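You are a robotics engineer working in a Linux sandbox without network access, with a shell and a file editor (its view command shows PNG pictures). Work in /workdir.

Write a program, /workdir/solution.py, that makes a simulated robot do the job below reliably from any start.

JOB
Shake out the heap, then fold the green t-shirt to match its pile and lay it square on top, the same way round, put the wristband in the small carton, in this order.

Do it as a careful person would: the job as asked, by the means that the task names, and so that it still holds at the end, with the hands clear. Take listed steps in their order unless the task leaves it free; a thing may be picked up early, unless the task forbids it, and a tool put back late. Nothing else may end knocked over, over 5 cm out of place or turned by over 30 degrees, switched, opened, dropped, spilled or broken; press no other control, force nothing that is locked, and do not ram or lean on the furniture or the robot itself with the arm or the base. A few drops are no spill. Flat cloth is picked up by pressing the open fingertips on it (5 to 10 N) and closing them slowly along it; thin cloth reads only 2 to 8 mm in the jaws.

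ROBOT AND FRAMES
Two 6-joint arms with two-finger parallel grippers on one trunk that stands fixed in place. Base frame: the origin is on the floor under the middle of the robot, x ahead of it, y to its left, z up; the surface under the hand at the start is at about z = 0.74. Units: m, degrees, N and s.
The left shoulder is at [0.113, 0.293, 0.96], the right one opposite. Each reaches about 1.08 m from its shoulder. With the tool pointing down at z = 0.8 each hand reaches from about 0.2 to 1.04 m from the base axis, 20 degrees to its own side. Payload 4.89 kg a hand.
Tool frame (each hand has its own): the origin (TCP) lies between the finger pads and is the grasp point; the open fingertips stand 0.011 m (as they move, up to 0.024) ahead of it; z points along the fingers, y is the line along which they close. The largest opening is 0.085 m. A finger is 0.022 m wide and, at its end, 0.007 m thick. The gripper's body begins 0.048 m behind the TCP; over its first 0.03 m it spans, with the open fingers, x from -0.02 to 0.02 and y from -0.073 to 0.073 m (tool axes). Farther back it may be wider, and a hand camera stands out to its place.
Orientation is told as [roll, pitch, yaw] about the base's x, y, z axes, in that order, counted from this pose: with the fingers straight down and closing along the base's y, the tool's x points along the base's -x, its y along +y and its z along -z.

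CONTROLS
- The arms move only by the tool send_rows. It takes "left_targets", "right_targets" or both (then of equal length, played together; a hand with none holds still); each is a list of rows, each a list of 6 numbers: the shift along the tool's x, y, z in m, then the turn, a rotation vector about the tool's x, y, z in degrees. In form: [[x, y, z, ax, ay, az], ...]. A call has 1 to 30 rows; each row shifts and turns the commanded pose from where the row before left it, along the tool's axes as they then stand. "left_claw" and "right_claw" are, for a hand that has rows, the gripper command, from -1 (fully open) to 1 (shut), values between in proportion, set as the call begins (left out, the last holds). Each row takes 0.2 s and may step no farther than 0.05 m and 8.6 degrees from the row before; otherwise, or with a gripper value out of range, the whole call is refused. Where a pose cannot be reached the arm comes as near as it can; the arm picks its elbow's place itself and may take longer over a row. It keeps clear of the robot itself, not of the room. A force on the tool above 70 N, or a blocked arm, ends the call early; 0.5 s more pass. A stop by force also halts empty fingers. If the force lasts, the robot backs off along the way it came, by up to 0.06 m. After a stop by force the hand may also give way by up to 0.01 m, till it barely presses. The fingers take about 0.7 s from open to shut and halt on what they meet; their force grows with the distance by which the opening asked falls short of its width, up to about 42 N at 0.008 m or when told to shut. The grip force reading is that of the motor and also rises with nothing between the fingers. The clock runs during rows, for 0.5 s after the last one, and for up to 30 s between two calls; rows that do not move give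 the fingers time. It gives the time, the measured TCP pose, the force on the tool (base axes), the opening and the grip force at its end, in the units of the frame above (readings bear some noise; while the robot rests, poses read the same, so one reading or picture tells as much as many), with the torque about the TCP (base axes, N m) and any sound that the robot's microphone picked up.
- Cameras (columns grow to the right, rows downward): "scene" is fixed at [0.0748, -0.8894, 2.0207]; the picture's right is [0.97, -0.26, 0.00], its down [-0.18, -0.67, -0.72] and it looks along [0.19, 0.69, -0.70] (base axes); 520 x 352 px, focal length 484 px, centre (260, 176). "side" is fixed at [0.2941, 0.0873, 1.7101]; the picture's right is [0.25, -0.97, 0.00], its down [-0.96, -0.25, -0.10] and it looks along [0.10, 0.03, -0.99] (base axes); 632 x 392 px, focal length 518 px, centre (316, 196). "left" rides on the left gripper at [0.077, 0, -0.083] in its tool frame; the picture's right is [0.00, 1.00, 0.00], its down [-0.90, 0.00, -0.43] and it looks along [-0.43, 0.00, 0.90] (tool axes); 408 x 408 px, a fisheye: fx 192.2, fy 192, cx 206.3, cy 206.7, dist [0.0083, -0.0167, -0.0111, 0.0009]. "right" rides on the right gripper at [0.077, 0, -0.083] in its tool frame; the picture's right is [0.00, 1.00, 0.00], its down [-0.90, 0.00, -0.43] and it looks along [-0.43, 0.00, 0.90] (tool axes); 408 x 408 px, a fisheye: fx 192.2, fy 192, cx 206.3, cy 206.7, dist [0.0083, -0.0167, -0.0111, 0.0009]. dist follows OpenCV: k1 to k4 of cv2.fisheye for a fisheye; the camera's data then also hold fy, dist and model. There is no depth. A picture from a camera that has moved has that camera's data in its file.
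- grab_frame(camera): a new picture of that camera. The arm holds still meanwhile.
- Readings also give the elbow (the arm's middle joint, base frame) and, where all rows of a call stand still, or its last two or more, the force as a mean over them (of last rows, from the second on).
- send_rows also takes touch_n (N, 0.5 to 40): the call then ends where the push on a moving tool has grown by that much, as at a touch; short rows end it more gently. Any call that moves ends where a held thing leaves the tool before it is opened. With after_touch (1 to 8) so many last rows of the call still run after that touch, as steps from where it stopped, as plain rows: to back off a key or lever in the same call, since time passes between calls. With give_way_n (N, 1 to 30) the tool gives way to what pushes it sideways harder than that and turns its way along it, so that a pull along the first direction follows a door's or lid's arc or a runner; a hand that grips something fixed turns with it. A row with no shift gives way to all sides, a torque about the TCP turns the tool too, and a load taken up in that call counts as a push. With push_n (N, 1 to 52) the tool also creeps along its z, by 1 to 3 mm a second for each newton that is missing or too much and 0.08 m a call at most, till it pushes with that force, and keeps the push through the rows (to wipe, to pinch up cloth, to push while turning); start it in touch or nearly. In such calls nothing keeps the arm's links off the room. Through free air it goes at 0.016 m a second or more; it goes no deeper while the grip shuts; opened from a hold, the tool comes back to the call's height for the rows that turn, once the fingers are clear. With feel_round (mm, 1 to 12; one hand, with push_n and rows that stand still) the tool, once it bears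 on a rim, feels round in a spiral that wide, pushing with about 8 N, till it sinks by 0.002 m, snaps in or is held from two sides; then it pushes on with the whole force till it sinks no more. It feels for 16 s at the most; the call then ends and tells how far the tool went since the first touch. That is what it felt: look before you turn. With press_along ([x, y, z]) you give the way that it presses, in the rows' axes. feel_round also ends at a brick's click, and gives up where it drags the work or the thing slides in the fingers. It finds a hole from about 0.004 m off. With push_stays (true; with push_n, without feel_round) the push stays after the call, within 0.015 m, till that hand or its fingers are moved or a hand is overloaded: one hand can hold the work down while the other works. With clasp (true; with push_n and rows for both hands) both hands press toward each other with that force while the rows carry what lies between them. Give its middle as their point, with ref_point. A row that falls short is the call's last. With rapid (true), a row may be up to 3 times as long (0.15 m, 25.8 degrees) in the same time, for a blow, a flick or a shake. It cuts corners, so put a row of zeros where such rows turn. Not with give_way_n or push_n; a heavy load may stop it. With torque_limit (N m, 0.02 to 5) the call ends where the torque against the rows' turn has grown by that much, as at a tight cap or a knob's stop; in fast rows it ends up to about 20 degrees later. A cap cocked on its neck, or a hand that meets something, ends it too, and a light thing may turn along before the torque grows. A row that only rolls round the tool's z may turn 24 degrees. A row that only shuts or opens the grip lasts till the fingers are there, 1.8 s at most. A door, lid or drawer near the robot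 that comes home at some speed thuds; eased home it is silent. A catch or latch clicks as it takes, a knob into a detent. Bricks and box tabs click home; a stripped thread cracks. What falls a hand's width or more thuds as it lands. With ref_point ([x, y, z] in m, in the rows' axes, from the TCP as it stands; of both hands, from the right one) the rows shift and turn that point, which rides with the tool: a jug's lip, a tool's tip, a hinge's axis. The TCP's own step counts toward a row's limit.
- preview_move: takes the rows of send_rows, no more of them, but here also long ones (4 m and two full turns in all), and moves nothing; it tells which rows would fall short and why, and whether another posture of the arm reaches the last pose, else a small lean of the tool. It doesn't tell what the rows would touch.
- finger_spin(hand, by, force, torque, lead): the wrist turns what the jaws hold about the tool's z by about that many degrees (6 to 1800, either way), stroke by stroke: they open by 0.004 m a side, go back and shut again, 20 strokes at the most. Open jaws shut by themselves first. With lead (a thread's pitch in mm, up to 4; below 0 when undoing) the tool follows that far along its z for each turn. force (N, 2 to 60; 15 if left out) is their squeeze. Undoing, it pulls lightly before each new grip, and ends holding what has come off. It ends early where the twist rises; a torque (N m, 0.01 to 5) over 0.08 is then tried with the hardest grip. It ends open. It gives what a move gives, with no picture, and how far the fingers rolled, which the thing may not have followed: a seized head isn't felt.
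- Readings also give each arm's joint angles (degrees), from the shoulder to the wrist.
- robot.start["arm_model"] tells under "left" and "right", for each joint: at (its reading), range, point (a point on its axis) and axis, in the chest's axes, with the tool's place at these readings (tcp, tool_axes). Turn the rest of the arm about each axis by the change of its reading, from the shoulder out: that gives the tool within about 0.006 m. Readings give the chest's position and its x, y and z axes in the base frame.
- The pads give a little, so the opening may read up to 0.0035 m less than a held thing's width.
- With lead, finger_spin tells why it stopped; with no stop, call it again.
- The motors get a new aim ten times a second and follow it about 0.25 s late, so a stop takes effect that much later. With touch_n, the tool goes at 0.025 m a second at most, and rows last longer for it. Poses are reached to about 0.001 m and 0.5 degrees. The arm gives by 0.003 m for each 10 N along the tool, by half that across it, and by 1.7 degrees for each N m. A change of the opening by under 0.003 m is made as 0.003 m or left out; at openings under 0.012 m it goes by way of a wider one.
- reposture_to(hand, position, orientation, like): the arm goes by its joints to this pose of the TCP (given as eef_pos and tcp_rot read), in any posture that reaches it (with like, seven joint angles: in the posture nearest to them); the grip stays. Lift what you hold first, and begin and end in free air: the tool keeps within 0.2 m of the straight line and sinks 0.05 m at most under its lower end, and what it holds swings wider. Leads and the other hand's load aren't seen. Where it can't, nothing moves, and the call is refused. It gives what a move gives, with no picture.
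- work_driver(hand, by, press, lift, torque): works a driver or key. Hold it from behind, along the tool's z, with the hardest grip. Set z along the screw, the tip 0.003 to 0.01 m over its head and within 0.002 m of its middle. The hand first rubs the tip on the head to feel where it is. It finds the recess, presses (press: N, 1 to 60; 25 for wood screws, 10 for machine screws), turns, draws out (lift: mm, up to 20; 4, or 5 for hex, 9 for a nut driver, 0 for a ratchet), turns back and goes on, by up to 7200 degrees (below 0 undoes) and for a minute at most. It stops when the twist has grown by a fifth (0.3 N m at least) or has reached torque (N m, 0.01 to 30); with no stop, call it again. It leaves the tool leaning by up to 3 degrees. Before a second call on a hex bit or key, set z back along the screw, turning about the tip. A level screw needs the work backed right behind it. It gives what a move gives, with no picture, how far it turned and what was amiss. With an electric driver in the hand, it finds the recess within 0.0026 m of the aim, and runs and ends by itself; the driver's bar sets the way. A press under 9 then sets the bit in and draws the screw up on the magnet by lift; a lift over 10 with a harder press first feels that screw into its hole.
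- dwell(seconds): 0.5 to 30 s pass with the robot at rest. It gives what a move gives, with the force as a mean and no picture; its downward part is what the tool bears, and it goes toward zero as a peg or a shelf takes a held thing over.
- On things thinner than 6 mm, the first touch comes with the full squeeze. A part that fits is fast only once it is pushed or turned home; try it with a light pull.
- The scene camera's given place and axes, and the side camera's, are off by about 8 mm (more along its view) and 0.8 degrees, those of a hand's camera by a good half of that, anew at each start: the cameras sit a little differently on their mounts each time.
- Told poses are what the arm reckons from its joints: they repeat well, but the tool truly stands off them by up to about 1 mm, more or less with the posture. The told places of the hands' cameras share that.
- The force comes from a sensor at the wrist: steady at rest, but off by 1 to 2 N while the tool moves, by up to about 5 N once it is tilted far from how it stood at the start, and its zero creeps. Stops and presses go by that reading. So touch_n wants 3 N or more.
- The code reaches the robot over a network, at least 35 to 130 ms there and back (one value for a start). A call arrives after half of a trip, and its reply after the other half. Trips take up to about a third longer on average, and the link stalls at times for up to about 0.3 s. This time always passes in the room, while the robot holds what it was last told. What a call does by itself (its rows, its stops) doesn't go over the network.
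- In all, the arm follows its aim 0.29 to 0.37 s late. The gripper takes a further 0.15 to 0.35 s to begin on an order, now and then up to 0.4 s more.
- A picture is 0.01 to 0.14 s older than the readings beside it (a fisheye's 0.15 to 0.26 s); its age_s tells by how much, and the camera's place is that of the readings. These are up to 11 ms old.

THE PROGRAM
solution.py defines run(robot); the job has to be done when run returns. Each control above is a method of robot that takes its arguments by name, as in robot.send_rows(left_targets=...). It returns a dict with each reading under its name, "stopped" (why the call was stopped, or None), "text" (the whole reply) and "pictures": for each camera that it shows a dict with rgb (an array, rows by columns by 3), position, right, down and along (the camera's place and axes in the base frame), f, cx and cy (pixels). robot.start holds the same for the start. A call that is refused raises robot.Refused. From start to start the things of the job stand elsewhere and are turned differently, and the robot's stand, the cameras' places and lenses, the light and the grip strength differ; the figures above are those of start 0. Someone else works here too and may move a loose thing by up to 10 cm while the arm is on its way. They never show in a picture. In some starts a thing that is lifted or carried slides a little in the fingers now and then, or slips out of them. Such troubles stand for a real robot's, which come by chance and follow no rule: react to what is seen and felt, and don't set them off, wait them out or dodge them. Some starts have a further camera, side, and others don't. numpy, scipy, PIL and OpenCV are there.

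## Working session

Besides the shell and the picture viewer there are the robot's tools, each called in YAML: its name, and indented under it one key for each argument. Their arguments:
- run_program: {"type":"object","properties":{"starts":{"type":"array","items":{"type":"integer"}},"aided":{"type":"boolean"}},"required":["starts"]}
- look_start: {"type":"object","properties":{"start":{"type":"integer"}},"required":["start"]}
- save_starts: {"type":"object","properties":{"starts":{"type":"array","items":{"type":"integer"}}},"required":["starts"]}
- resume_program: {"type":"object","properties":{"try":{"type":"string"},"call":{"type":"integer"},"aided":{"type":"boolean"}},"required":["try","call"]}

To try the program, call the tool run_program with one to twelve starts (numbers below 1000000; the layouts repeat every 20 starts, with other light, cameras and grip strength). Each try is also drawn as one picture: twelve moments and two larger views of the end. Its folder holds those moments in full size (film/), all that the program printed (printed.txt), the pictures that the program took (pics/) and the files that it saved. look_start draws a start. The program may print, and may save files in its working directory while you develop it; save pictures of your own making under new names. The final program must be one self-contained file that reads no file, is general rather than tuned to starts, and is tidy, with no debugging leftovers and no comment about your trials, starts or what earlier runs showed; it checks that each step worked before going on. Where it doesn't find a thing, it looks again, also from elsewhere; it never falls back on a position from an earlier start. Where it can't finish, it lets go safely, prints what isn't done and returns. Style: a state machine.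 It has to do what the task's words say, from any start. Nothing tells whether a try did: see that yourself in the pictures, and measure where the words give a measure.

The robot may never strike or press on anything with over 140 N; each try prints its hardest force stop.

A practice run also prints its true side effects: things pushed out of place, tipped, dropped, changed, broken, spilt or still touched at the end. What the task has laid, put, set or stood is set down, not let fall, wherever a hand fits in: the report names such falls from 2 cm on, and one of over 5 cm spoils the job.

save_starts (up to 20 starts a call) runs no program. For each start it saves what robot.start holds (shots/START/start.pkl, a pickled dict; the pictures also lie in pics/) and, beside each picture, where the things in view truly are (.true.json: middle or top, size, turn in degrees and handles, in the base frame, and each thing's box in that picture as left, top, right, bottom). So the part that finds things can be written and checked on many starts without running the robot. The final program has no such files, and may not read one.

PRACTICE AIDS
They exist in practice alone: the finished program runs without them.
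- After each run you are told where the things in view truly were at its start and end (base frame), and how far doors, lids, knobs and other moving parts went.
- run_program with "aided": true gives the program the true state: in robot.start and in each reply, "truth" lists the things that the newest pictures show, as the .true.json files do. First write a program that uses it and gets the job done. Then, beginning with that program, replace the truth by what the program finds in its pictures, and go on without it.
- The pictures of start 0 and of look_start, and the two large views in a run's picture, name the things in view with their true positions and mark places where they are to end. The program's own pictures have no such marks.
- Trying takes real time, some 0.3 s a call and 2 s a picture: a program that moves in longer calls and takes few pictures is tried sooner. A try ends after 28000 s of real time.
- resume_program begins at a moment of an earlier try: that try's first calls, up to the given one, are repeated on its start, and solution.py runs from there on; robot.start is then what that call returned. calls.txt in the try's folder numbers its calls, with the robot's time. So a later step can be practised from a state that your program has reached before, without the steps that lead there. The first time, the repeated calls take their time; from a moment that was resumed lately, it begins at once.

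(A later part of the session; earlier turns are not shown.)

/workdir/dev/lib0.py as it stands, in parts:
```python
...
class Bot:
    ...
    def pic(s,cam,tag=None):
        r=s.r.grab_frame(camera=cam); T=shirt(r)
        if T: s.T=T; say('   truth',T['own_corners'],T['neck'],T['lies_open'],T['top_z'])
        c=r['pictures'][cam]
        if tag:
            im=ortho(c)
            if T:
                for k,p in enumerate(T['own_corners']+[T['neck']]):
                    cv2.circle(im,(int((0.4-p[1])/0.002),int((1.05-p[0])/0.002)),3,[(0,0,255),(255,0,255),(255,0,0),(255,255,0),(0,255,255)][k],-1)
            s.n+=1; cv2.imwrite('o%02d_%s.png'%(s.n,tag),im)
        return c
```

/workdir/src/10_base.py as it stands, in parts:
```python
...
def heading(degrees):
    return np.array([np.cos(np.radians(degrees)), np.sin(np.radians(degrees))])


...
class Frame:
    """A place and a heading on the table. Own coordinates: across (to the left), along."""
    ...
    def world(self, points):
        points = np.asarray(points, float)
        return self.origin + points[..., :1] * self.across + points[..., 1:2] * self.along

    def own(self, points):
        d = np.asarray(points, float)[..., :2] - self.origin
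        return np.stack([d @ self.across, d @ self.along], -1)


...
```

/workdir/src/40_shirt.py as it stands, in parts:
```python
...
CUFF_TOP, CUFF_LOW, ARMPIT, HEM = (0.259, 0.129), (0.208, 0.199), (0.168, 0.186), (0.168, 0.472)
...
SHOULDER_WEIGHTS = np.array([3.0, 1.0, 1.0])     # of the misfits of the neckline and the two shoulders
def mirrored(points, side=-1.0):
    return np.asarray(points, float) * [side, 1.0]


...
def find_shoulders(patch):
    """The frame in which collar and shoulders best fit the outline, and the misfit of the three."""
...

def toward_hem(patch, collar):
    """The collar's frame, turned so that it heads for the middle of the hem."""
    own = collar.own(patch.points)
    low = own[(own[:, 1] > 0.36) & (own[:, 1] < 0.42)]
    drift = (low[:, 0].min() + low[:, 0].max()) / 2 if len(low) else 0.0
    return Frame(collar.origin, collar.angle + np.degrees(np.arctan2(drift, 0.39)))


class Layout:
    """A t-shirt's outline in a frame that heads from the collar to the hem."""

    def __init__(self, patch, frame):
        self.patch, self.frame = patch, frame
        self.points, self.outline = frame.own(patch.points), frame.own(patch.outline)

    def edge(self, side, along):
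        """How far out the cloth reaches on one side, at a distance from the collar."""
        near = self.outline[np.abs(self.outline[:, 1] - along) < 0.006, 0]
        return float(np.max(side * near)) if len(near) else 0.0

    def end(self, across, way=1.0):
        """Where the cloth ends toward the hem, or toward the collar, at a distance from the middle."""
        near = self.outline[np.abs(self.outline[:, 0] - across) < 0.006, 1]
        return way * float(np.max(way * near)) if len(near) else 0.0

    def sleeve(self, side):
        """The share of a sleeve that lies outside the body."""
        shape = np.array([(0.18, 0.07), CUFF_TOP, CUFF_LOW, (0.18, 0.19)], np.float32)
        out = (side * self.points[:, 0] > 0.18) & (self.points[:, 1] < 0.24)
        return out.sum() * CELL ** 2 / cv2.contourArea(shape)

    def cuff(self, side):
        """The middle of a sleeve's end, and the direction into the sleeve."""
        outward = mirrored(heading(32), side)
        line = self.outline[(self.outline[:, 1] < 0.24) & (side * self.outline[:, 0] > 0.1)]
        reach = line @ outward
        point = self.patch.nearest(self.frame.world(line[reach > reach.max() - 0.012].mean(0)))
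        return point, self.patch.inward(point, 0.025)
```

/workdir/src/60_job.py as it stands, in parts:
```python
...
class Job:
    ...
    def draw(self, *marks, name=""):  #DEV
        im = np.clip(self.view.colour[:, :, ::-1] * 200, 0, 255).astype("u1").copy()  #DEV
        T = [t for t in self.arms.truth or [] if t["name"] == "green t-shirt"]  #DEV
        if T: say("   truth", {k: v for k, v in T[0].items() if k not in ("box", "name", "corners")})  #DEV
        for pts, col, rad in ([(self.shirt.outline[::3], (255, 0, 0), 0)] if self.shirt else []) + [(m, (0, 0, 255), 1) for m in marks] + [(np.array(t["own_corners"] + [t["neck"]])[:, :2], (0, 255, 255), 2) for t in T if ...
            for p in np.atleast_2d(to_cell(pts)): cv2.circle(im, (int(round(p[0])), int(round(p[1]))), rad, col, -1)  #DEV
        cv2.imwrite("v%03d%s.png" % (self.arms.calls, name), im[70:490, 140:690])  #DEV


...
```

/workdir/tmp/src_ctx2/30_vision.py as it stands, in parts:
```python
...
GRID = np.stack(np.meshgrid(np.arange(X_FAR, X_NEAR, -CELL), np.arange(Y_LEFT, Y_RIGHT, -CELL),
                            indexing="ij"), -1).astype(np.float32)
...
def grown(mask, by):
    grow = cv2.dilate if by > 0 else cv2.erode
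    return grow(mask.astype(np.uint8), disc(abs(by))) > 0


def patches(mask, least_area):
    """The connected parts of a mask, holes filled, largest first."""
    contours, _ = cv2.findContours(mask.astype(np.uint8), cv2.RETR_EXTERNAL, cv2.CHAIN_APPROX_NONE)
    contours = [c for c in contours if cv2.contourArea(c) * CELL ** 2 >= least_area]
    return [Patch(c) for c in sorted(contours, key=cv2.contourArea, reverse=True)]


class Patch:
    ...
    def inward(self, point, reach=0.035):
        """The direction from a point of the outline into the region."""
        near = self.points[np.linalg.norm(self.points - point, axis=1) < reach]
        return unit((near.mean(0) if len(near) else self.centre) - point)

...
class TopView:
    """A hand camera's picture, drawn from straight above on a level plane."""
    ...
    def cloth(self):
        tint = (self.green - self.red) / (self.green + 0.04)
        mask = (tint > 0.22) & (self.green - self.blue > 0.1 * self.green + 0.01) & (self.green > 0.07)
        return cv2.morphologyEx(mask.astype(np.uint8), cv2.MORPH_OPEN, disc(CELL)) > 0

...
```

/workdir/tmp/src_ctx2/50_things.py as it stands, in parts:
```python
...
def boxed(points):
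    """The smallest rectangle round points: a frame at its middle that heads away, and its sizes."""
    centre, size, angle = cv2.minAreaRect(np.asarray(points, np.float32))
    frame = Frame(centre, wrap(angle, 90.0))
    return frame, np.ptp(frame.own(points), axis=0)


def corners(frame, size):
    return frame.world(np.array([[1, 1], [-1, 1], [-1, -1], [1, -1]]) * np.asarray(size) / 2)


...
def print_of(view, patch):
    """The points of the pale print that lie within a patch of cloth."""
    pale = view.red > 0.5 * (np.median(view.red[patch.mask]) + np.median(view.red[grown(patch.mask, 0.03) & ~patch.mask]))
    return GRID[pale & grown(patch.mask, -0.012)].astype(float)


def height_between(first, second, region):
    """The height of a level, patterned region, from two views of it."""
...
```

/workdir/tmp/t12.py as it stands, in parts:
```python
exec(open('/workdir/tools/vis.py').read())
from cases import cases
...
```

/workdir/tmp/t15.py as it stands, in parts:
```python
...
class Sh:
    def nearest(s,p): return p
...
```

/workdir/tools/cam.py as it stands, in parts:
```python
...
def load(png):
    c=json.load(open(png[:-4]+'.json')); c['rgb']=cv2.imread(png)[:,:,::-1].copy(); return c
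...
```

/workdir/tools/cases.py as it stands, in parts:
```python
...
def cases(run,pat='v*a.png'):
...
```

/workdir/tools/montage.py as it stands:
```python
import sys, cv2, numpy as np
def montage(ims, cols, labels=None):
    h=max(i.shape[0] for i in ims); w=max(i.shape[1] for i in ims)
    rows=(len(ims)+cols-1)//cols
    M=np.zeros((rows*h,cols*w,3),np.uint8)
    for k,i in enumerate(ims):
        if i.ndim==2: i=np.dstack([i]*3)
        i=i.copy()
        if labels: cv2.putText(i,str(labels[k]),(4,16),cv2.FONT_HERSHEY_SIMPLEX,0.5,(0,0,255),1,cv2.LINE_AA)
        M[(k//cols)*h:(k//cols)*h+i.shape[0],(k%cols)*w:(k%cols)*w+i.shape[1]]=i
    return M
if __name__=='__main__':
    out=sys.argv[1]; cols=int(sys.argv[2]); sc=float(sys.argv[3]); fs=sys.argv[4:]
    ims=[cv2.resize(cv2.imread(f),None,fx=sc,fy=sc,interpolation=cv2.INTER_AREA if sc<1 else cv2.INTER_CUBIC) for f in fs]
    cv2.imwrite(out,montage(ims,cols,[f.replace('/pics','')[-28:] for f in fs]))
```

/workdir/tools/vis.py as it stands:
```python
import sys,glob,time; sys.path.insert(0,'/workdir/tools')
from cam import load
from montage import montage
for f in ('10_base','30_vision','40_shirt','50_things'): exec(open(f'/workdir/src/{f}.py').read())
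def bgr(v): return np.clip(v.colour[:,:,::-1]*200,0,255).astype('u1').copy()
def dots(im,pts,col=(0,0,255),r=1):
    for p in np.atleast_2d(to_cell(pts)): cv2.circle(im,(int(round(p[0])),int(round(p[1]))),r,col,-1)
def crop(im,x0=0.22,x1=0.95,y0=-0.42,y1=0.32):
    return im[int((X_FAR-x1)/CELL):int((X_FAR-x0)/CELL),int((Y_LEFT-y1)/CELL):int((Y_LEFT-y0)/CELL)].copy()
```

View /workdir/tmp/m.png

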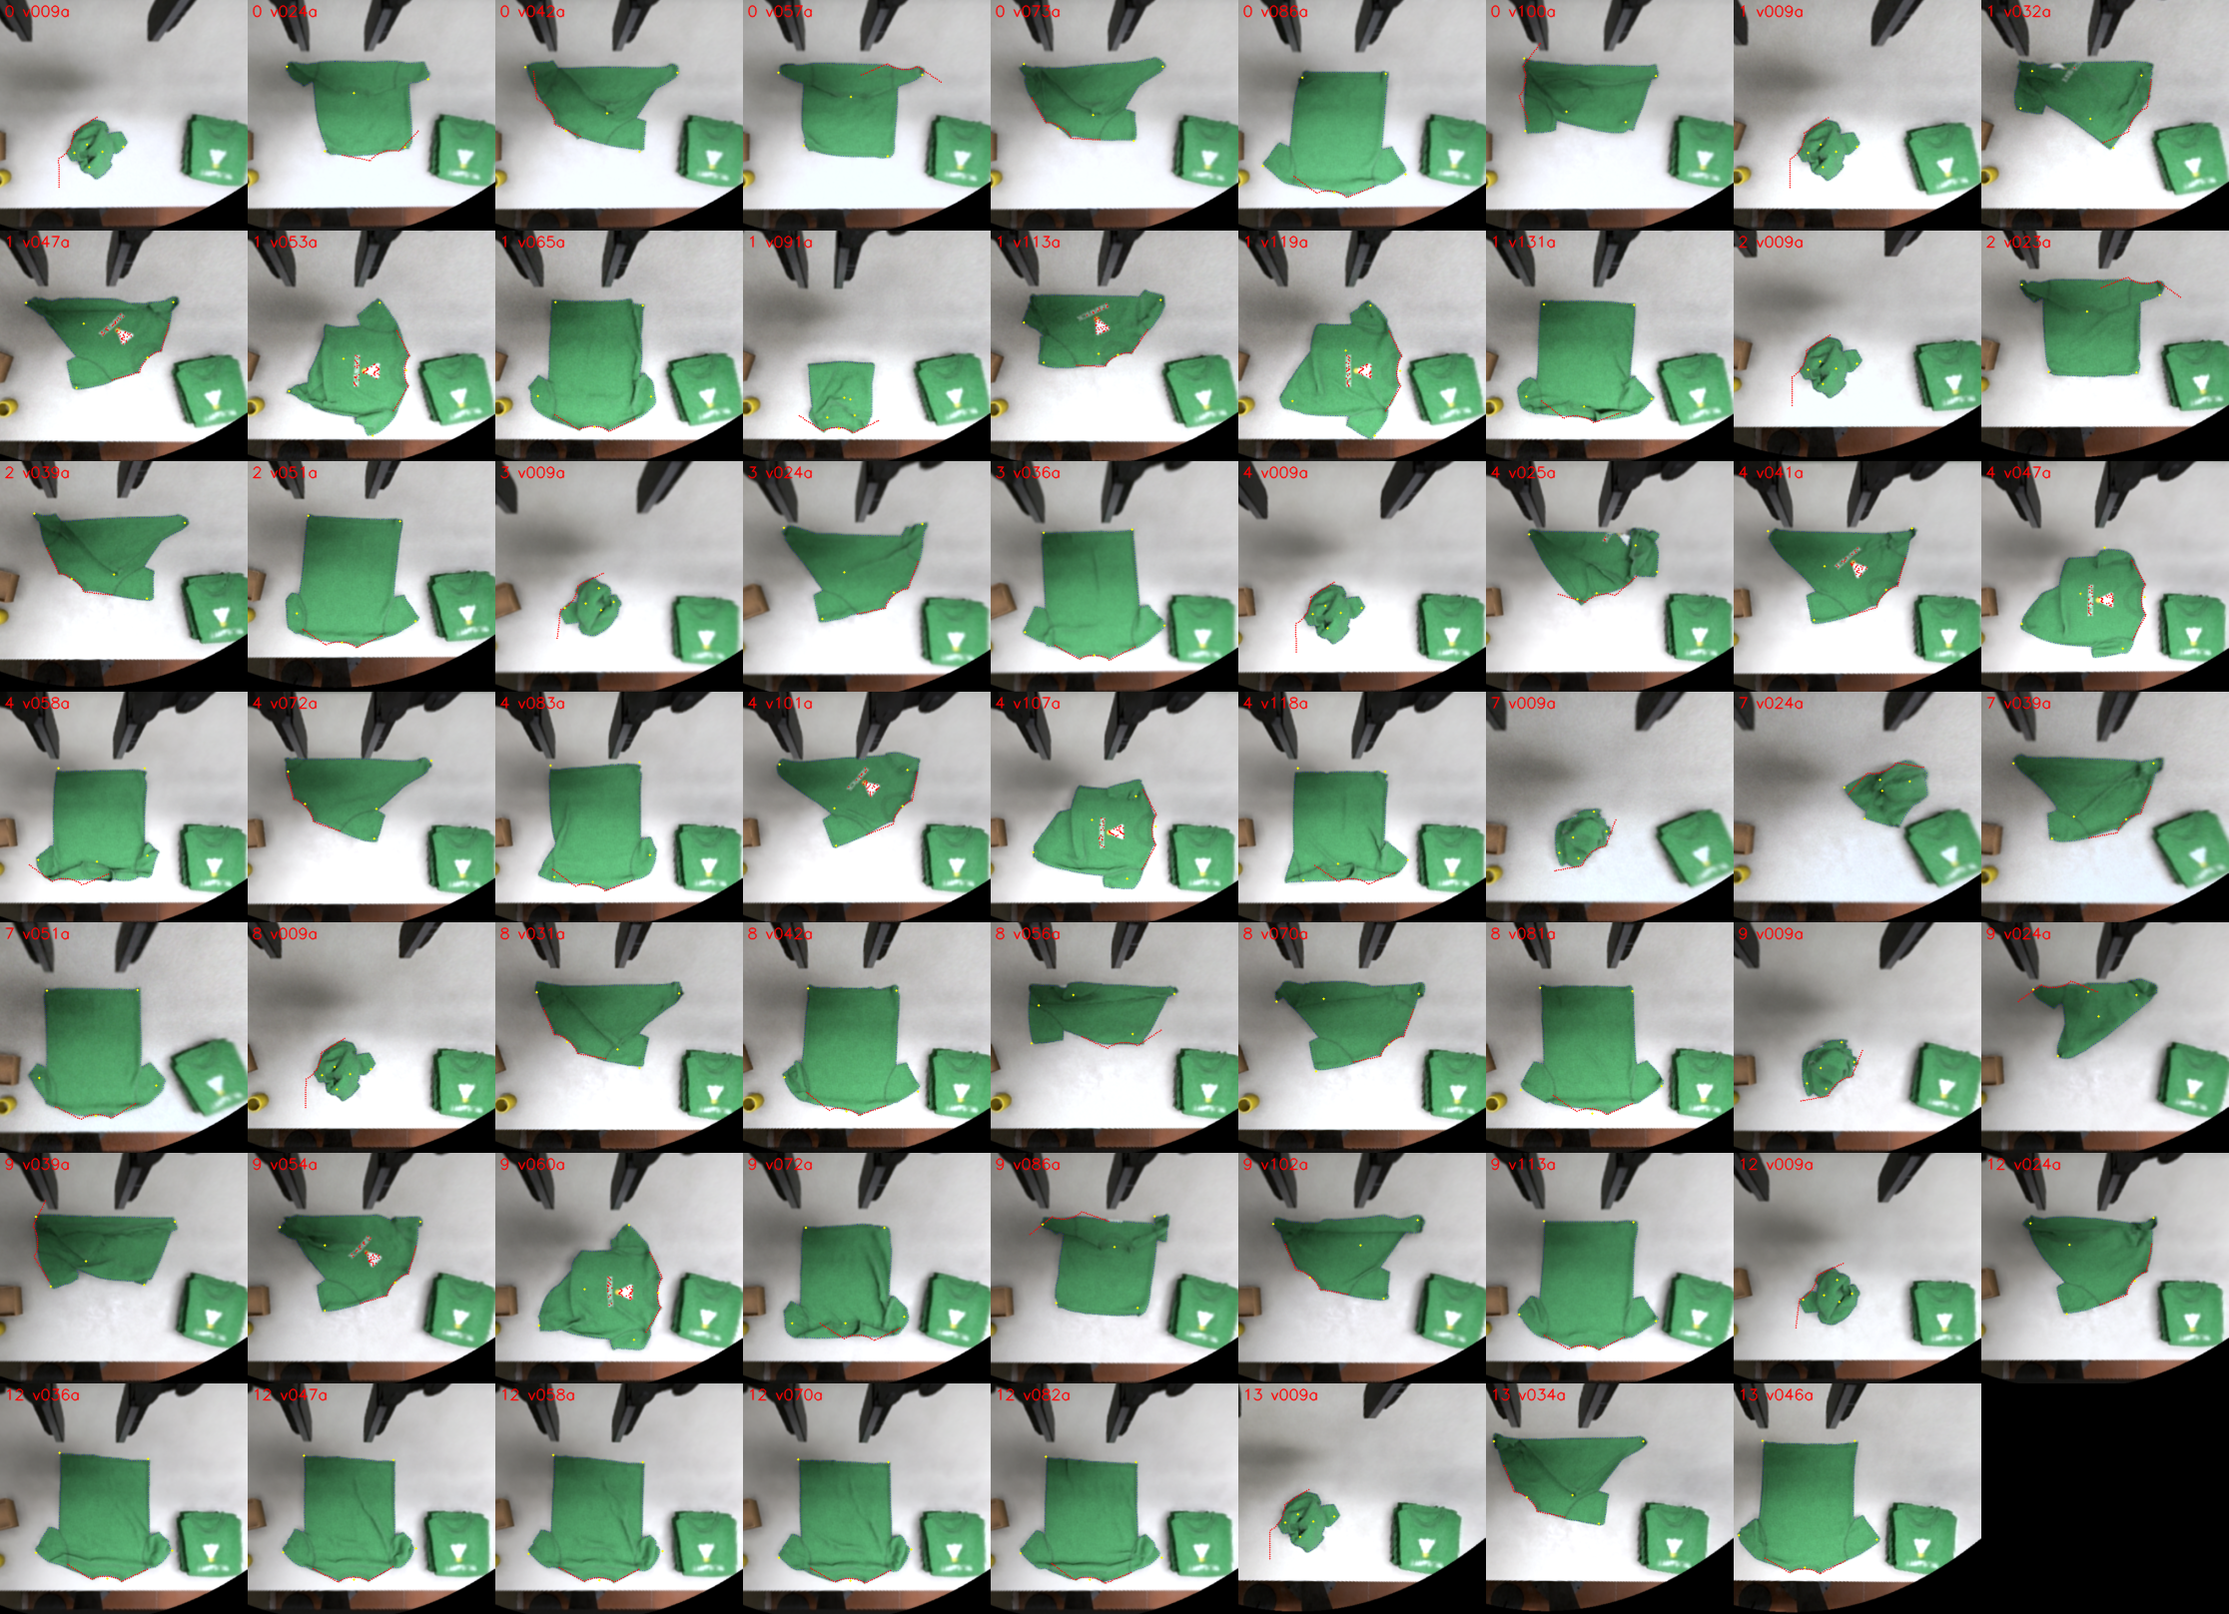

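```bash
cd /workdir && for s in 7 9 3; do awk '/^== stack/{f=1} /^== inspect/{f=0} f' runs/011_start$s/log.txt | grep -v truth | cut -c1-200 | head -14; grep grab_frame runs/011_start$s/calls.txt | awk '{printf "%s ",$1}'; echo; ls runs/011_start$s/pics/*.png | sed 's/.*\///' | tr '\n' ' ' | cut -c1-700; echo; done
```

```text
== stack t 152.5 calls 72
pile [ 0.435 -0.422] 23.2 [0.211 0.234] [([0.436, -0.425, 0.771], 26.0), ([0.443, -0.417, 0.75], 23.0)]
    #74 t155.3 r975 l [0.516, 0.3, 1.098] [0, 0, 0] w20.1 F[0, 0, 0] r [0.491, -0.029, 1.099] [0, 0, 0] w20.1 F[0, 0, -1] 
package [ 0.416 -0.   ] -8.2 [0.219 0.243] 0.912
    #76 t158.5 r990 l [0.535, 0.056, 0.769] [0, 0, -98] w41.7 F[-2, 2, 14] r [0.519, -0.092, 0.77] [0, 0, 82] w41.1 F[-2, -1, 13] 
    #77 t160.1 r1012 l [0.536, 0.056, 0.771] [0, 0, -98] w3.3 F[-2, 1, 19] r [0.52, -0.091, 0.772] [0, 0, 82] w6.0 F[0, 1, 17] 
    #78 t165.8 r1070 l [0.543, -0.287, 1.038] [0, -20, -67] w2.7 F[0, 1, 0] r [0.604, -0.431, 1.041] [0, 0, 113] w5.1 F[0, 1, -1] 
lean 5
    #81 t169.6 r1164 l [0.312, -0.386, 0.809] [-5, -25, -67] w2.4 F[-3, 2, 15] r [0.376, -0.531, 0.812] [5, 1, 113] w4.8 F[-2, -2, 21] 
    #84 t173.6 r1260 l [0.311, -0.385, 0.81] [-5, -25, -67] w27.6 F[0, 1, 1] r [0.375, -0.531, 0.811] [5, 0, 113] w27.6 F[0, -1, 1] 
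    #85 t176.3 r1280 l [0.404, -0.347, 0.936] [0, -20, -67] w27.6 F[-1, 1, 0] r [0.465, -0.491, 0.939] [0, 0, 113] w27.9 F[0, 0, -1] 
    #86 t179.2 r1284 l [0.562, 0.021, 1.148] [0, 0, 0] w27.6 F[-1, 0, -1] r [0.561, -0.438, 1.149] [0, 0, 0] w27.9 F[1, 0, -1] 
2 3 5 9 15 24 30 39 47 51 58 65 66 73 75 79 80 82 83 87 
000_left.png 000_right.png 000_scene.png 000_side.png 002_left.png 003_right.png 005_right.png 011_left.png 019_left.png 031_left.png 039_left.png 051_left.png 062_scene.png 067_left.png 076_left.png 085_left.png 086_left.png 095_right.png 097_right.png 103_left.png 104_right.png 106_left.png 107_right.png 112_right.png 

== stack t 309.0 calls 134
pile [ 0.424 -0.433] -14.0 [0.213 0.236] [([0.427, -0.438, 0.771], -12.0), ([0.436, -0.44, 0.75], -15.0)]
    #136 t311.7 r1931 l [0.522, 0.285, 1.098] [0, 0, 0] w19.9 F[0, 0, 0] r [0.495, -0.042, 1.1] [0, 0, 0] w19.9 F[0, 0, 1] 
package [ 0.417 -0.028] 0.0 [0.212 0.238] 0.914
    #138 t314.8 r1938 l [0.522, 0.045, 0.768] [0, 0, -90] w41.3 F[-2, 2, 15] r [0.53, -0.102, 0.77] [0, 0, 90] w41.3 F[-2, -2, 13] 
    #139 t320.5 r1977 l [0.524, 0.045, 0.77] [0, 0, -90] w7.9 F[1, 1, 18] r [0.531, -0.1, 0.772] [0, 0, 90] w5.6 F[0, 2, 17] 
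    #140 t326.6 r2010 l [0.591, -0.386, 1.024] [0, -35, -104] w6.0 F[0, 0, 0] r [0.555, -0.539, 1.031] [0, 0, 76] w4.8 F[1, 0, 1] 
lean 5
    #143 t331.1 r2073 l [0.352, -0.329, 0.794] [-5, -25, -104] w3.6 F[-1, 2, 3] r [0.317, -0.48, 0.8] [5, 0, 76] w4.8 F[0, 0, 2] 
    #146 t333.5 r2089 l [0.353, -0.33, 0.794] [-5, -25, -104] w28.3 F[0, 2, 1] r [0.317, -0.48, 0.799] [5, 0, 76] w27.6 F[0, 0, 1] 
    #147 t336.2 r2097 l [0.445, -0.355, 0.928] [0, -20, -104] w28.3 F[0, 1, 0] r [0.41, -0.503, 0.934] [0, 0, 76] w27.6 F[-1, 0, 0] 
    #148 t338.9 r2099 l [0.562, 0.003, 1.147] [0, 0, 0] w28.3 F[0, 0, 0] r [0.564, -0.451, 1.151] [0, 0, 0] w27.6 F[-1, -1, 0] 
2 3 5 9 15 24 30 39 45 54 60 68 72 78 86 92 102 109 113 120 127 128 135 137 141 142 144 145 149 
000_left.png 000_right.png 000_scene.png 000_side.png 002_left.png 003_right.png 005_right.png 011_left.png 019_left.png 031_left.png 040_left.png 052_left.png 061_left.png 073_left.png 081_left.png 091_scene.png 096_left.png 104_left.png 113_left.png 121_left.png 132_left.png 140_scene.png 144_left.png 152_left.png 160_left.png 161_left.png 169_right.png 171_right.png 176_left.png 177_right.png 179_left.png 180_right.png 185_right.png 

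== stack t 117.7 calls 57
pile [ 0.392 -0.434] 0.0 [0.204 0.236] [([0.392, -0.433, 0.771], 0.0), ([0.401, -0.43, 0.75], -3.0)]
    #59 t120.4 r707 l [0.509, 0.271, 1.098] [0, 0, 0] w19.7 F[1, 0, -2] r [0.491, -0.059, 1.099] [0, 0, 0] w19.7 F[0, 0, 0] 
package [ 0.402 -0.031] -2.8 [0.211 0.238] 0.913
    #61 t123.4 r721 l [0.51, 0.039, 0.769] [0, 0, -93] w41.5 F[-2, 0, 14] r [0.507, -0.111, 0.769] [0, 0, 87] w41.1 F[0, -1, 12] 
    #62 t125.5 r761 l [0.511, 0.039, 0.771] [0, 0, -93] w6.1 F[-2, 0, 18] r [0.507, -0.11, 0.771] [0, 0, 87] w7.1 F[1, 0, 14] 
    #63 t130.3 r819 l [0.539, -0.351, 1.041] [0, -20, -90] w5.4 F[-1, 0, -1] r [0.541, -0.509, 1.045] [0, 0, 90] w6.8 F[0, 1, 0] 
lean 5
    #66 t133.9 r870 l [0.298, -0.349, 0.816] [-4, -26, -91] w5.4 F[5, 1, 12] r [0.299, -0.509, 0.817] [4, 0, 90] w6.8 F[4, 1, 10] 
    #69 t136.8 r919 l [0.298, -0.349, 0.818] [-4, -26, -91] w28.6 F[-1, 1, 0] r [0.3, -0.509, 0.819] [4, 0, 90] w27.5 F[0, 0, 0] 
    #70 t139.3 r933 l [0.391, -0.35, 0.944] [0, -20, -90] w28.6 F[-1, 1, -2] r [0.392, -0.509, 0.948] [0, 0, 90] w27.9 F[-1, 0, 0] 
    #71 t142.6 r936 l [0.558, -0.009, 1.148] [0, 0, 0] w28.6 F[0, -1, 0] r [0.559, -0.469, 1.15] [0, 0, 0] w27.9 F[1, 0, 0] 
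2 3 5 9 15 24 32 36 43 50 51 58 60 64 65 67 68 72 74 75 77 83 85 90 91 93 95 101 103 108 109 111 113 119 121 127 128 130 136 138 143 144 146 148 155 156 158 160 166 168 173 174 176 178 184 186 191 192 194 200 202 
000_left.png 000_right.png 000_scene.png 000_side.png 002_left.png 003_right.png 006_right.png 011_left.png 019_left.png 030_left.png 041_scene.png 046_left.png 055_left.png 065_left.png 066_left.png 076_right.png 078_right.png 083_left.png 084_right.png 087_left.png 088_right.png 093_right.png 095_left.png 096_left.png 098_left.png 105_left.png 107_left.png 113_left.png 114_left.png 117_left.png 119_left.png 126_left.png 128_left.png 134_left.png 135_left.png 137_left.png 139_left.png 146_left.png 148_left.png 155_left.png 156_left.png 158_left.png 165_left.png 167_left.png 173_left.png 174_left.png 176_left.png 178_left.png 186_left.png 187_left.png 189_left.png 191_left.png 198_left.png 2
```

```bash
cd /workdir && python tools/montage.py tmp/m.png 4 1 runs/011_start7/pics/{103_left,104_right,106_left,107_right}.png runs/011_start9/pics/{176_left,177_right,179_left,180_right}.png runs/011_start3/pics/{083_left,084_right,087_left,088_right}.png; ls runs/011_start{7,9,13,8}/film
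```

```text
runs/011_start13/film:
00_0s.png
01_11s.png
02_31s.png
03_44s.png
04_57s.png
05_76s.png
06_86s.png
07_103s.png
08_117s.png
09_136s.png
10_161s.png
11_172s.png

runs/011_start7/film:
00_0s.png
01_14s.png
02_32s.png
03_45s.png
04_66s.png
05_78s.png
06_98s.png
07_104s.png
08_126s.png
09_140s.png
10_166s.png
11_179s.png

runs/011_start8/film:
00_0s.png
01_22s.png
02_51s.png
03_78s.png
04_97s.png
05_122s.png
06_150s.png
07_189s.png
08_241s.png
09_302s.png
10_377s.png
11_443s.png

runs/011_start9/film:
00_0s.png
01_24s.png
02_43s.png
03_67s.png
04_85s.png
05_109s.png
06_133s.png
07_159s.png
08_190s.png
09_244s.png
10_282s.png
11_339s.png
```

View /workdir/tmp/m.png

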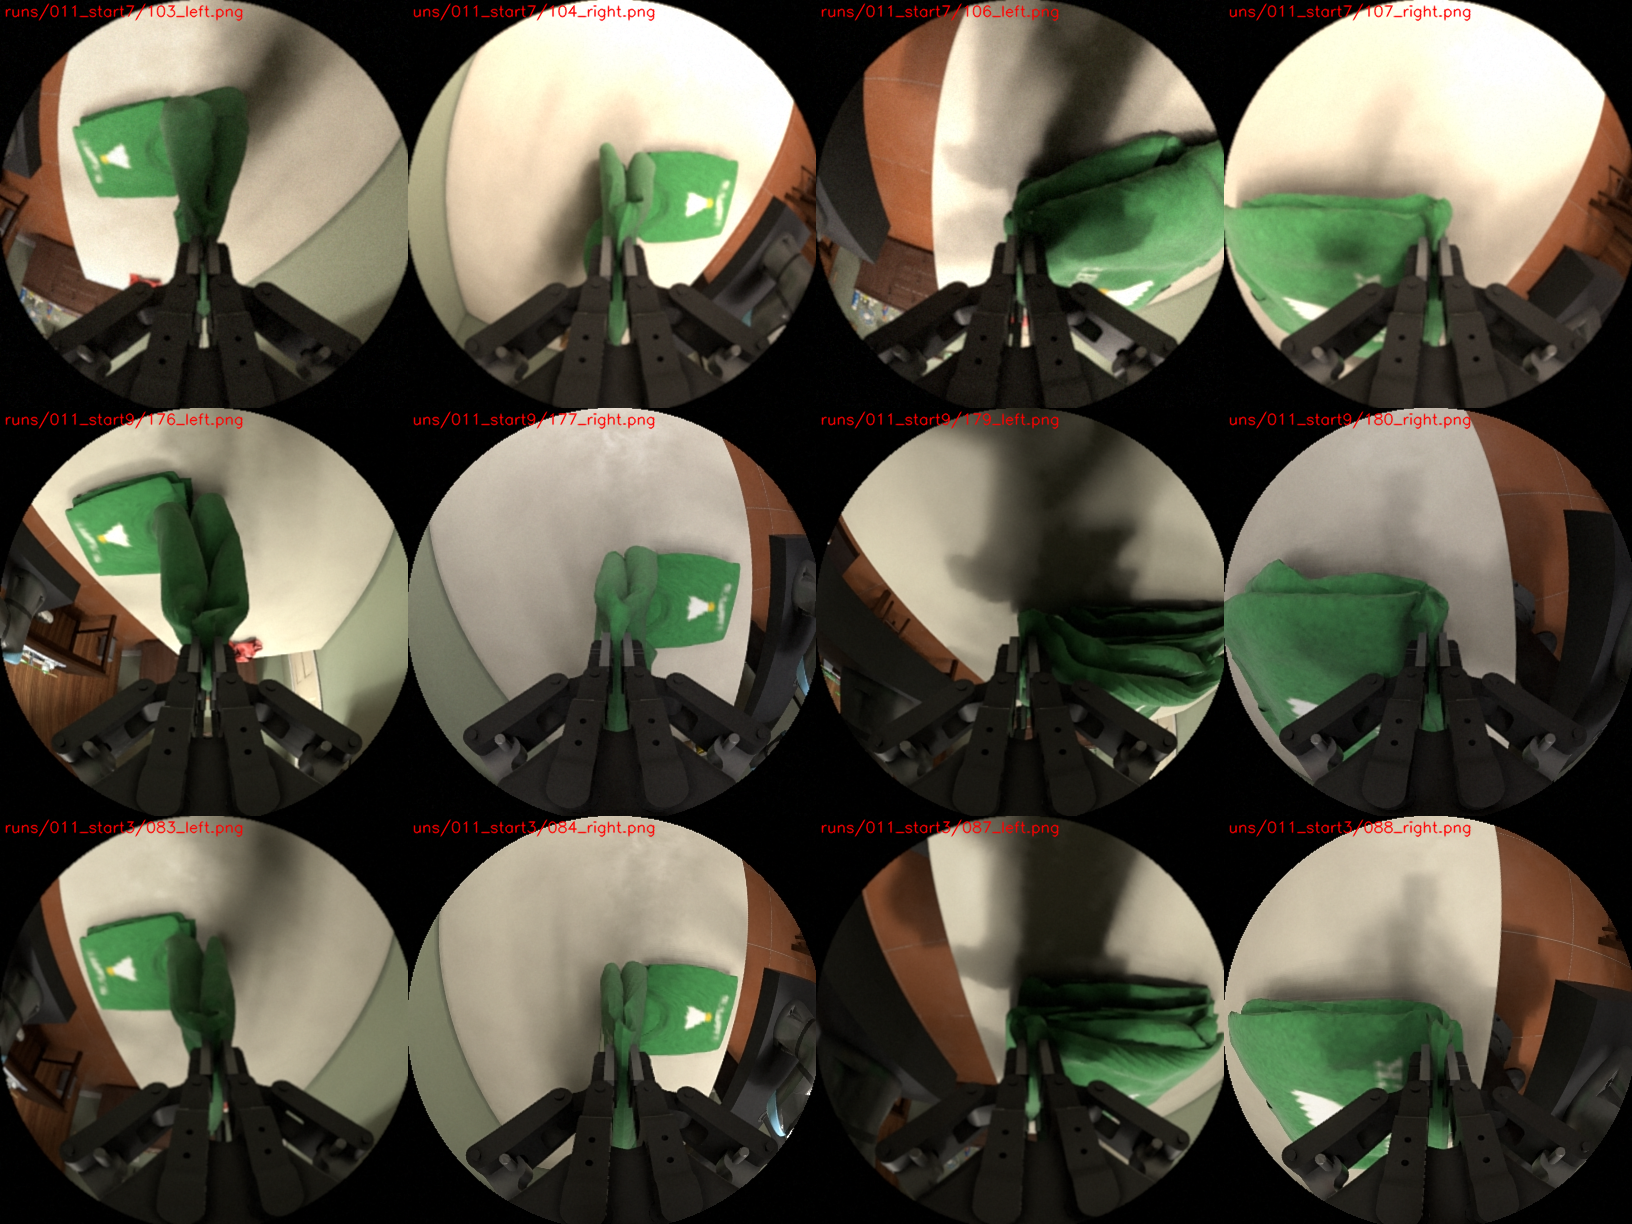

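```bash
cd /workdir && cat tools/cam.py; cat > tmp/t18.py <<'E'
exec(open('/workdir/tools/vis.py').read())
import os
ims=[]
for s in (0,1,2,3,4,5,7,8,9,12,13,17):
    fs=sorted(glob.glob(f'runs/011_start{s}/pics/*_right.png'))[1:3]
    A,B=[TopView(load(f),0.781) for f in fs]
    out=[]
    for v in (A,B):
        p=sorted(patches(v.cloth(),0.03),key=lambda p:p.centre[1])[0]
        fr,size=boxed(p.outline); pr=print_of(v,p)
        out.append((fr,size,pr.mean(0)))
    fr,size,_=out[0]
    print(s,height_between(A,B,corners(fr,0.8*size)).__round__(3),'print shift',(out[1][2]-out[0][2]).round(4),'box',(out[1][0].origin-fr.origin).round(4),size.round(3),out[1][1].round(3),A.eye.round(3),B.eye.round(3),A.camera.get('age_s'))
    if s in(3,9,13): ims+= [crop(bgr(v),0.25,0.65,-0.62,-0.18) for v in (A,B)]
cv2.imwrite('tmp/m.png',cv2.resize(montage(ims,6),None,fx=1.5,fy=1.5))
E
python tmp/t18.py; grep -h -i -e 'force' runs/005_start*/log.txt | cut -c1-250 | head -8
```

```text
import numpy as np, cv2, json, pickle
def load(png):
    c=json.load(open(png[:-4]+'.json')); c['rgb']=cv2.imread(png)[:,:,::-1].copy(); return c
def project(c,P):
    d=np.asarray(P,float)-np.asarray(c['position'])
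    x=d@np.asarray(c['right']); y=d@np.asarray(c['down']); z=d@np.asarray(c['along'])
    if c.get('model')=='fisheye':
        r=np.hypot(x,y)+1e-12; t=np.arctan2(r,z); k=c['dist']; t2=t*t
        td=t*(1+t2*(k[0]+t2*(k[1]+t2*(k[2]+t2*k[3]))))
        ok=t<1.25
        return c['cx']+c['f']*td*x/r, c['cy']+c['fy']*td*y/r, ok
    return c['cx']+c['f']*x/z, c['cy']+c['f']*y/z, z>0
def ortho(c,z=0.74,x0=0.1,x1=1.15,y0=-0.9,y1=0.7,res=0.002,grid=True):
    xs=np.arange(x1,x0,-res); ys=np.arange(y1,y0,-res)
    X,Y=np.meshgrid(xs,ys,indexing='ij')
    u,v,ok=project(c,np.stack([X,Y,np.full_like(X,z)],-1))
    u[~ok]=-10
    im=cv2.remap(np.ascontiguousarray(c['rgb'][:,:,::-1]),u.astype('f4'),v.astype('f4'),cv2.INTER_CUBIC)
    if grid:
        for x in np.arange(np.ceil(x0*10),x1*10)/10:
            r=int(round((x1-x)/res)); im[r:r+1,::4]=(255,0,0); cv2.putText(im,'%.1f'%x,(0,r),0,0.4,(0,0,255),1)
        for y in np.arange(np.ceil(y0*10),y1*10)/10:
            r=int(round((y1-y)/res)); im[::4,r:r+1]=(255,0,0); cv2.putText(im,'%.1f'%y,(r,10),0,0.4,(0,0,255),1)
    return im
def ray(c,u,v):
    if c.get('model')=='fisheye':
        a=(u-c['cx'])/c['f']; b=(v-c['cy'])/c['fy']; td=np.hypot(a,b)+1e-12; k=c['dist']; t=td
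        for _ in range(8):
            t2=t*t; t=td/(1+t2*(k[0]+t2*(k[1]+t2*(k[2]+t2*k[3]))))
        d=np.array([np.sin(t)*a/td,np.sin(t)*b/td,np.cos(t)])
    else: d=np.array([(u-c['cx'])/c['f'],(v-c['cy'])/c['f'],1.])
    d=d[0]*np.array(c['right'])+d[1]*np.array(c['down'])+d[2]*np.array(c['along'])
    return d/np.linalg.norm(d)
def hit(c,u,v,axis=2,val=0.74):
    d=ray(c,u,v); p=np.array(c['position']); return p+d*(val-p[axis])/d[axis]
0 0.768 print shift [0.0034 0.0059] box [-0.0003  0.0081] [0.202 0.224] [0.208 0.222] [ 0.483 -0.449  1.233] [ 0.483 -0.281  1.233] 0.198
1 0.78 print shift [0.0032 0.0024] box [0.0004 0.0037] [0.205 0.231] [0.21  0.231] [ 0.484 -0.449  1.233] [ 0.483 -0.28   1.234] 0.217
2 0.779 print shift [0.0046 0.002 ] box [0.0003 0.0044] [0.205 0.228] [0.211 0.228] [ 0.484 -0.449  1.234] [ 0.484 -0.281  1.233] 0.207
3 0.774 print shift [0.0027 0.0055] box [0.    0.006] [0.202 0.23 ] [0.206 0.23 ] [ 0.484 -0.449  1.233] [ 0.483 -0.281  1.234] 0.182
4 0.763 print shift [0.0048 0.0089] box [0.001  0.0069] [0.202 0.224] [0.202 0.226] [ 0.483 -0.448  1.235] [ 0.482 -0.278  1.235] 0.207
5 0.758 print shift [0.0067 0.0098] box [0.002  0.0108] [0.202 0.226] [0.206 0.228] [ 0.482 -0.451  1.234] [ 0.483 -0.28   1.234] 0.185
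7 0.766 print shift [0.0025 0.0072] box [0.0003 0.0083] [0.204 0.226] [0.206 0.228] [ 0.483 -0.449  1.234] [ 0.483 -0.278  1.234] 0.242
8 0.777 print shift [0.0046 0.0031] box [-0.0003  0.0052] [0.204 0.231] [0.211 0.23 ] [ 0.483 -0.449  1.234] [ 0.483 -0.28   1.234] 0.191
9 0.76 print shift [0.0049 0.0085] box [0.0025 0.0093] [0.203 0.225] [0.204 0.226] [ 0.483 -0.449  1.234] [ 0.483 -0.279  1.233] 0.179
12 0.764 print shift [0.002  0.0075] box [-0.0006  0.009 ] [0.2   0.224] [0.206 0.223] [ 0.484 -0.45   1.233] [ 0.483 -0.279  1.233] 0.224
13 0.768 print shift [-0.0022  0.0039] box [-0.0016  0.0065] [0.2   0.223] [0.202 0.223] [ 0.485 -0.45   1.233] [ 0.484 -0.28   1.233] 0.163
17 0.761 print shift [0.0048 0.0097] box [0.001 0.01 ] [0.204 0.224] [0.208 0.222] [ 0.483 -0.45   1.233] [ 0.483 -0.279  1.233] 0.185
    #5 t8.2 r9 r [0.439, -0.449, 0.802] [0, 0, 0] w0.0 F[-5, 1, 11] stopped in row 16 (right hand): the force on the tool changed by as much as was asked; the commanded pose now lies on the row's line, as far along as the tool got
    #8 t14.1 r15 r [0.723, -0.187, 0.764] [0, 0, 0] w0.0 F[0, 0, 0] stopped in row 13 (right hand): the force on the tool changed by as much as was asked; the commanded pose now lies on the row's line, as far along as the tool got
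    #5 t9.6 r9 r [0.423, -0.43, 0.801] [0, 0, 0] w0.0 F[-2, 0, 6] stopped in row 17 (right hand): the force on the tool passed its limit at 70 N (the readings are from after the stop); the commanded pose is now the measured one
    #8 t15.4 r14 r [0.72, -0.182, 0.763] [0, 0, 0] w0.0 F[0, 0, 1] stopped in row 12 (right hand): the force on the tool changed by as much as was asked; the commanded pose now lies on the row's line, as far along as the tool got
    #5 t8.3 r9 r [0.407, -0.463, 0.801] [0, 0, 0] w0.0 F[-1, 0, 4] stopped in row 17 (right hand): the force on the tool passed its limit at 70 N (the readings are from after the stop); the commanded pose is now the measured one
    #8 t15.0 r15 r [0.712, -0.197, 0.764] [0, 0, 0] w0.0 F[0, 0, 1] stopped in row 12 (right hand): the force on the tool changed by as much as was asked; the commanded pose now lies on the row's line, as far along as the tool got
    #5 t9.2 r10 r [0.404, -0.456, 0.805] [0, 0, 0] w0.0 F[0, 0, 1] stopped in row 13 (right hand): the force on the tool changed by as much as was asked; the commanded pose now lies on the row's line, as far along as the tool got
    #8 t15.8 r16 r [0.711, -0.22, 0.764] [0, 0, 0] w0.0 F[0, 0, 1] stopped in row 13 (right hand): the force on the tool changed by as much as was asked; the commanded pose now lies on the row's line, as far along as the tool got
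```

View /workdir/tmp/m.png

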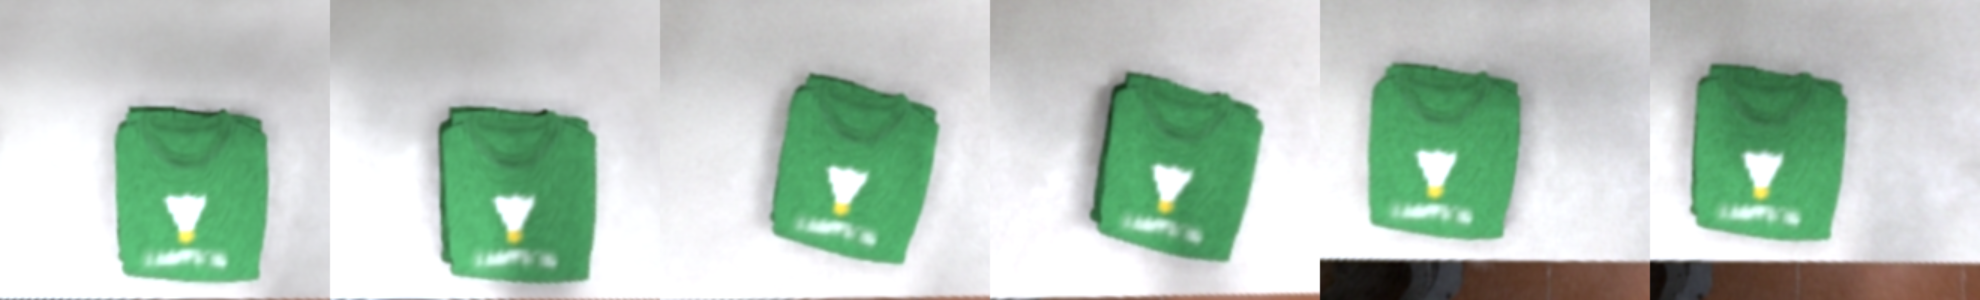

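```bash
cd /workdir && cp -r src tmp/src_ctx3 && python - <<'E'
import re
p='src/40_shirt.py'; s=open(p).read()
a=s.index('def toward_hem'); b=s.index('class Layout')
s=s[:a]+s[b:]
s=s.replace('''    def cuff(self, side):
        """The middle of a sleeve's end, and the direction into the sleeve."""
        outward = mirrored(heading(32), side)
        line = self.outline[(self.outline[:, 1] < 0.24) & (side * self.outline[:, 0] > 0.1)]
        reach = line @ outward
        point = self.patch.nearest(self.frame.world(line[reach > reach.max() - 0.012].mean(0)))
        return point, self.patch.inward(point, 0.025)
''','''    def cuff(self, side):
        """The outermost point of a sleeve."""
        line = self.outline[self.outline[:, 1] < 0.24]
        reach = line @ mirrored(heading(CUFF_WAY), side)
        return self.patch.nearest(self.frame.world(line[reach > reach.max() - 0.008].mean(0)))


def spread_layout(patch):
    """The layout of a t-shirt that lies spread out with its collar near, from its sides and its hem."""
    layout = Layout(patch, Frame(patch.centre, 0.0))
    for _ in range(3):
        hem = np.median([layout.end(across) for across in (-0.1, 0.0, 0.1)])
        alongs, top = hem - np.linspace(0.04, 0.25, 12), hem - HEM[1]
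        slope, offset = np.polyfit(alongs, [(layout.edge(1, a) - layout.edge(-1, a)) / 2 for a in alongs], 1)
        frame = layout.frame
        layout = Layout(patch, Frame(frame.world([offset + slope * top, top]), frame.angle + np.degrees(np.arctan(slope))))
    return layout
''')
open(p,'w').write(s)
E
cat > tmp/t19.py <<'E'
exec(open('/workdir/tools/vis.py').read())
from cases import cases
CUFF_WAY=0
for run in sys.argv[1:]:
  for c in cases(run):
    v=TopView(load(c['pic']),0.743)
    ps=[p for p in patches(grown(grown(v.cloth()&(GRID[...,1]>c['job']['middle']-0.28),-0.004),0.004),0.008)]
    if not ps or ps[0].area<0.135: continue
    p=ps[0]; L=spread_layout(p); fr,costs,_=find_shoulders(p); t=c['truth']
    hem=np.mean(L.frame.own(np.array(t['own_corners'])[:2]),0)
    print(c['start'],c['call'],'ang %.0f'%L.frame.angle,'neck',(1000*L.frame.own(t['neck'])).round(),'hem',(1000*hem).round(),'collar',(1000*L.frame.own(fr.origin)).round(),'%.2f'%(costs@SHOULDER_WEIGHTS),
      'w',[round(1000*(L.edge(1,a)+L.edge(-1,a))) for a in (0.24,0.34,0.44)],'top',[round(1000*L.end(a,-1)) for a in (-.14,-0.1,-0.055,0,0.055,0.1,.14)],'sl',np.round([L.sleeve(1),L.sleeve(-1)],1),'open',t['lies_open'])
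E
python tmp/t19.py 011
```

```text
0 86 ang -6 neck [-14.  32.] hem [ -3. 458.] collar [-6. 21.] 2.65 w [332, 331, 314] top [60, 41, 26, 34, 39, 40, 44] sl [1.1 1.3] open 0.9
1 65 ang -2 neck [-6. 16.] hem [ -8. 464.] collar [-3.  2.] 1.31 w [332, 331, 331] top [40, 22, 6, 22, 5, 20, 33] sl [1.  0.8] open 0.9
1 131 ang -3 neck [-7. 89.] hem [ -5. 460.] collar [ 9. 38.] 2.86 w [335, 343, 343] top [56, 49, 42, 51, 52, 53, 54] sl [0.9 1.1] open 0.87
2 51 ang -6 neck [-0. 17.] hem [  1. 471.] collar [1. 3.] 2.04 w [339, 340, 343] top [43, 29, 9, 20, 17, 21, 28] sl [0.7 1.4] open 0.91
3 36 ang 4 neck [ 5. 23.] hem [ -3. 475.] collar [7. 6.] 1.52 w [339, 337, 332] top [35, 25, 7, 22, 17, 38, 58] sl [1.1 1.1] open 0.94
4 58 ang -2 neck [  3. 140.] hem [ -2. 479.] collar [13. 58.] 3.38 w [331, 332, 328] top [81, 75, 74, 75, 72, 72, 72] sl [0.5 0.5] open 0.81
4 83 ang 2 neck [19. 52.] hem [ -4. 481.] collar [30. 28.] 2.54 w [320, 329, 334] top [56, 44, 30, 34, 45, 51, 56] sl [0.3 0.6] open 0.85
4 118 ang -1 neck [  3. 138.] hem [ -3. 479.] collar [-56.  69.] 3.31 w [330, 334, 338] top [81, 80, 83, 80, 75, 74, 71] sl [0.1 0.9] open 0.8
7 51 ang 2 neck [1. 9.] hem [ -1. 466.] collar [-1. -1.] 2.15 w [342, 342, 346] top [31, 22, 4, 14, 14, 24, 42] sl [0.8 1.3] open 0.91
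8 42 ang -4 neck [-3. 23.] hem [  7. 467.] collar [ 8. 17.] 2.54 w [338, 334, 331] top [49, 35, 15, 29, 37, 40, 46] sl [0.8 1.3] open 0.9
8 81 ang 2 neck [-5.  9.] hem [  4. 460.] collar [-1. 10.] 2.42 w [332, 333, 331] top [38, 21, 6, 24, 32, 38, 48] sl [1.1 1.4] open 0.93
9 72 ang -1 neck [ -3. 115.] hem [  6. 463.] collar [-55.  58.] 3.20 w [322, 323, 318] top [71, 70, 73, 66, 60, 59, 60] sl [0.7 0.9] open 0.81
9 113 ang -3 neck [-7. 15.] hem [  8. 471.] collar [-2.  4.] 2.01 w [335, 329, 336] top [53, 32, 11, 21, 15, 27, 38] sl [0.9 1.3] open 0.92
12 36 ang -1 neck [-14.  30.] hem [  4. 476.] collar [-11.  24.] 1.38 w [326, 322, 320] top [54, 39, 27, 40, 35, 53, 70] sl [1.  0.9] open 0.91
12 47 ang 0 neck [-16.  32.] hem [  4. 475.] collar [-15.  25.] 1.61 w [326, 326, 324] top [66, 44, 33, 42, 34, 52, 69] sl [0.9 0.8] open 0.89
12 58 ang -2 neck [-17.  33.] hem [  4. 475.] collar [-16.  26.] 1.65 w [330, 328, 325] top [65, 44, 35, 43, 37, 55, 72] sl [0.9 0.8] open 0.9
12 70 ang 1 neck [-13.  39.] hem [  5. 477.] collar [-12.  32.] 1.85 w [328, 326, 324] top [64, 47, 37, 50, 43, 55, 72] sl [0.9 0.8] open 0.89
12 82 ang -2 neck [-9. 42.] hem [  6. 480.] collar [-9. 35.] 1.65 w [337, 331, 327] top [64, 50, 38, 54, 43, 54, 70] sl [1.  1.1] open 0.92
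13 46 ang -3 neck [-3. 23.] hem [  5. 484.] collar [-4.  2.] 1.50 w [337, 333, 336] top [46, 29, 7, 18, 7, 23, 35] sl [1.  1.4] open 0.93
```

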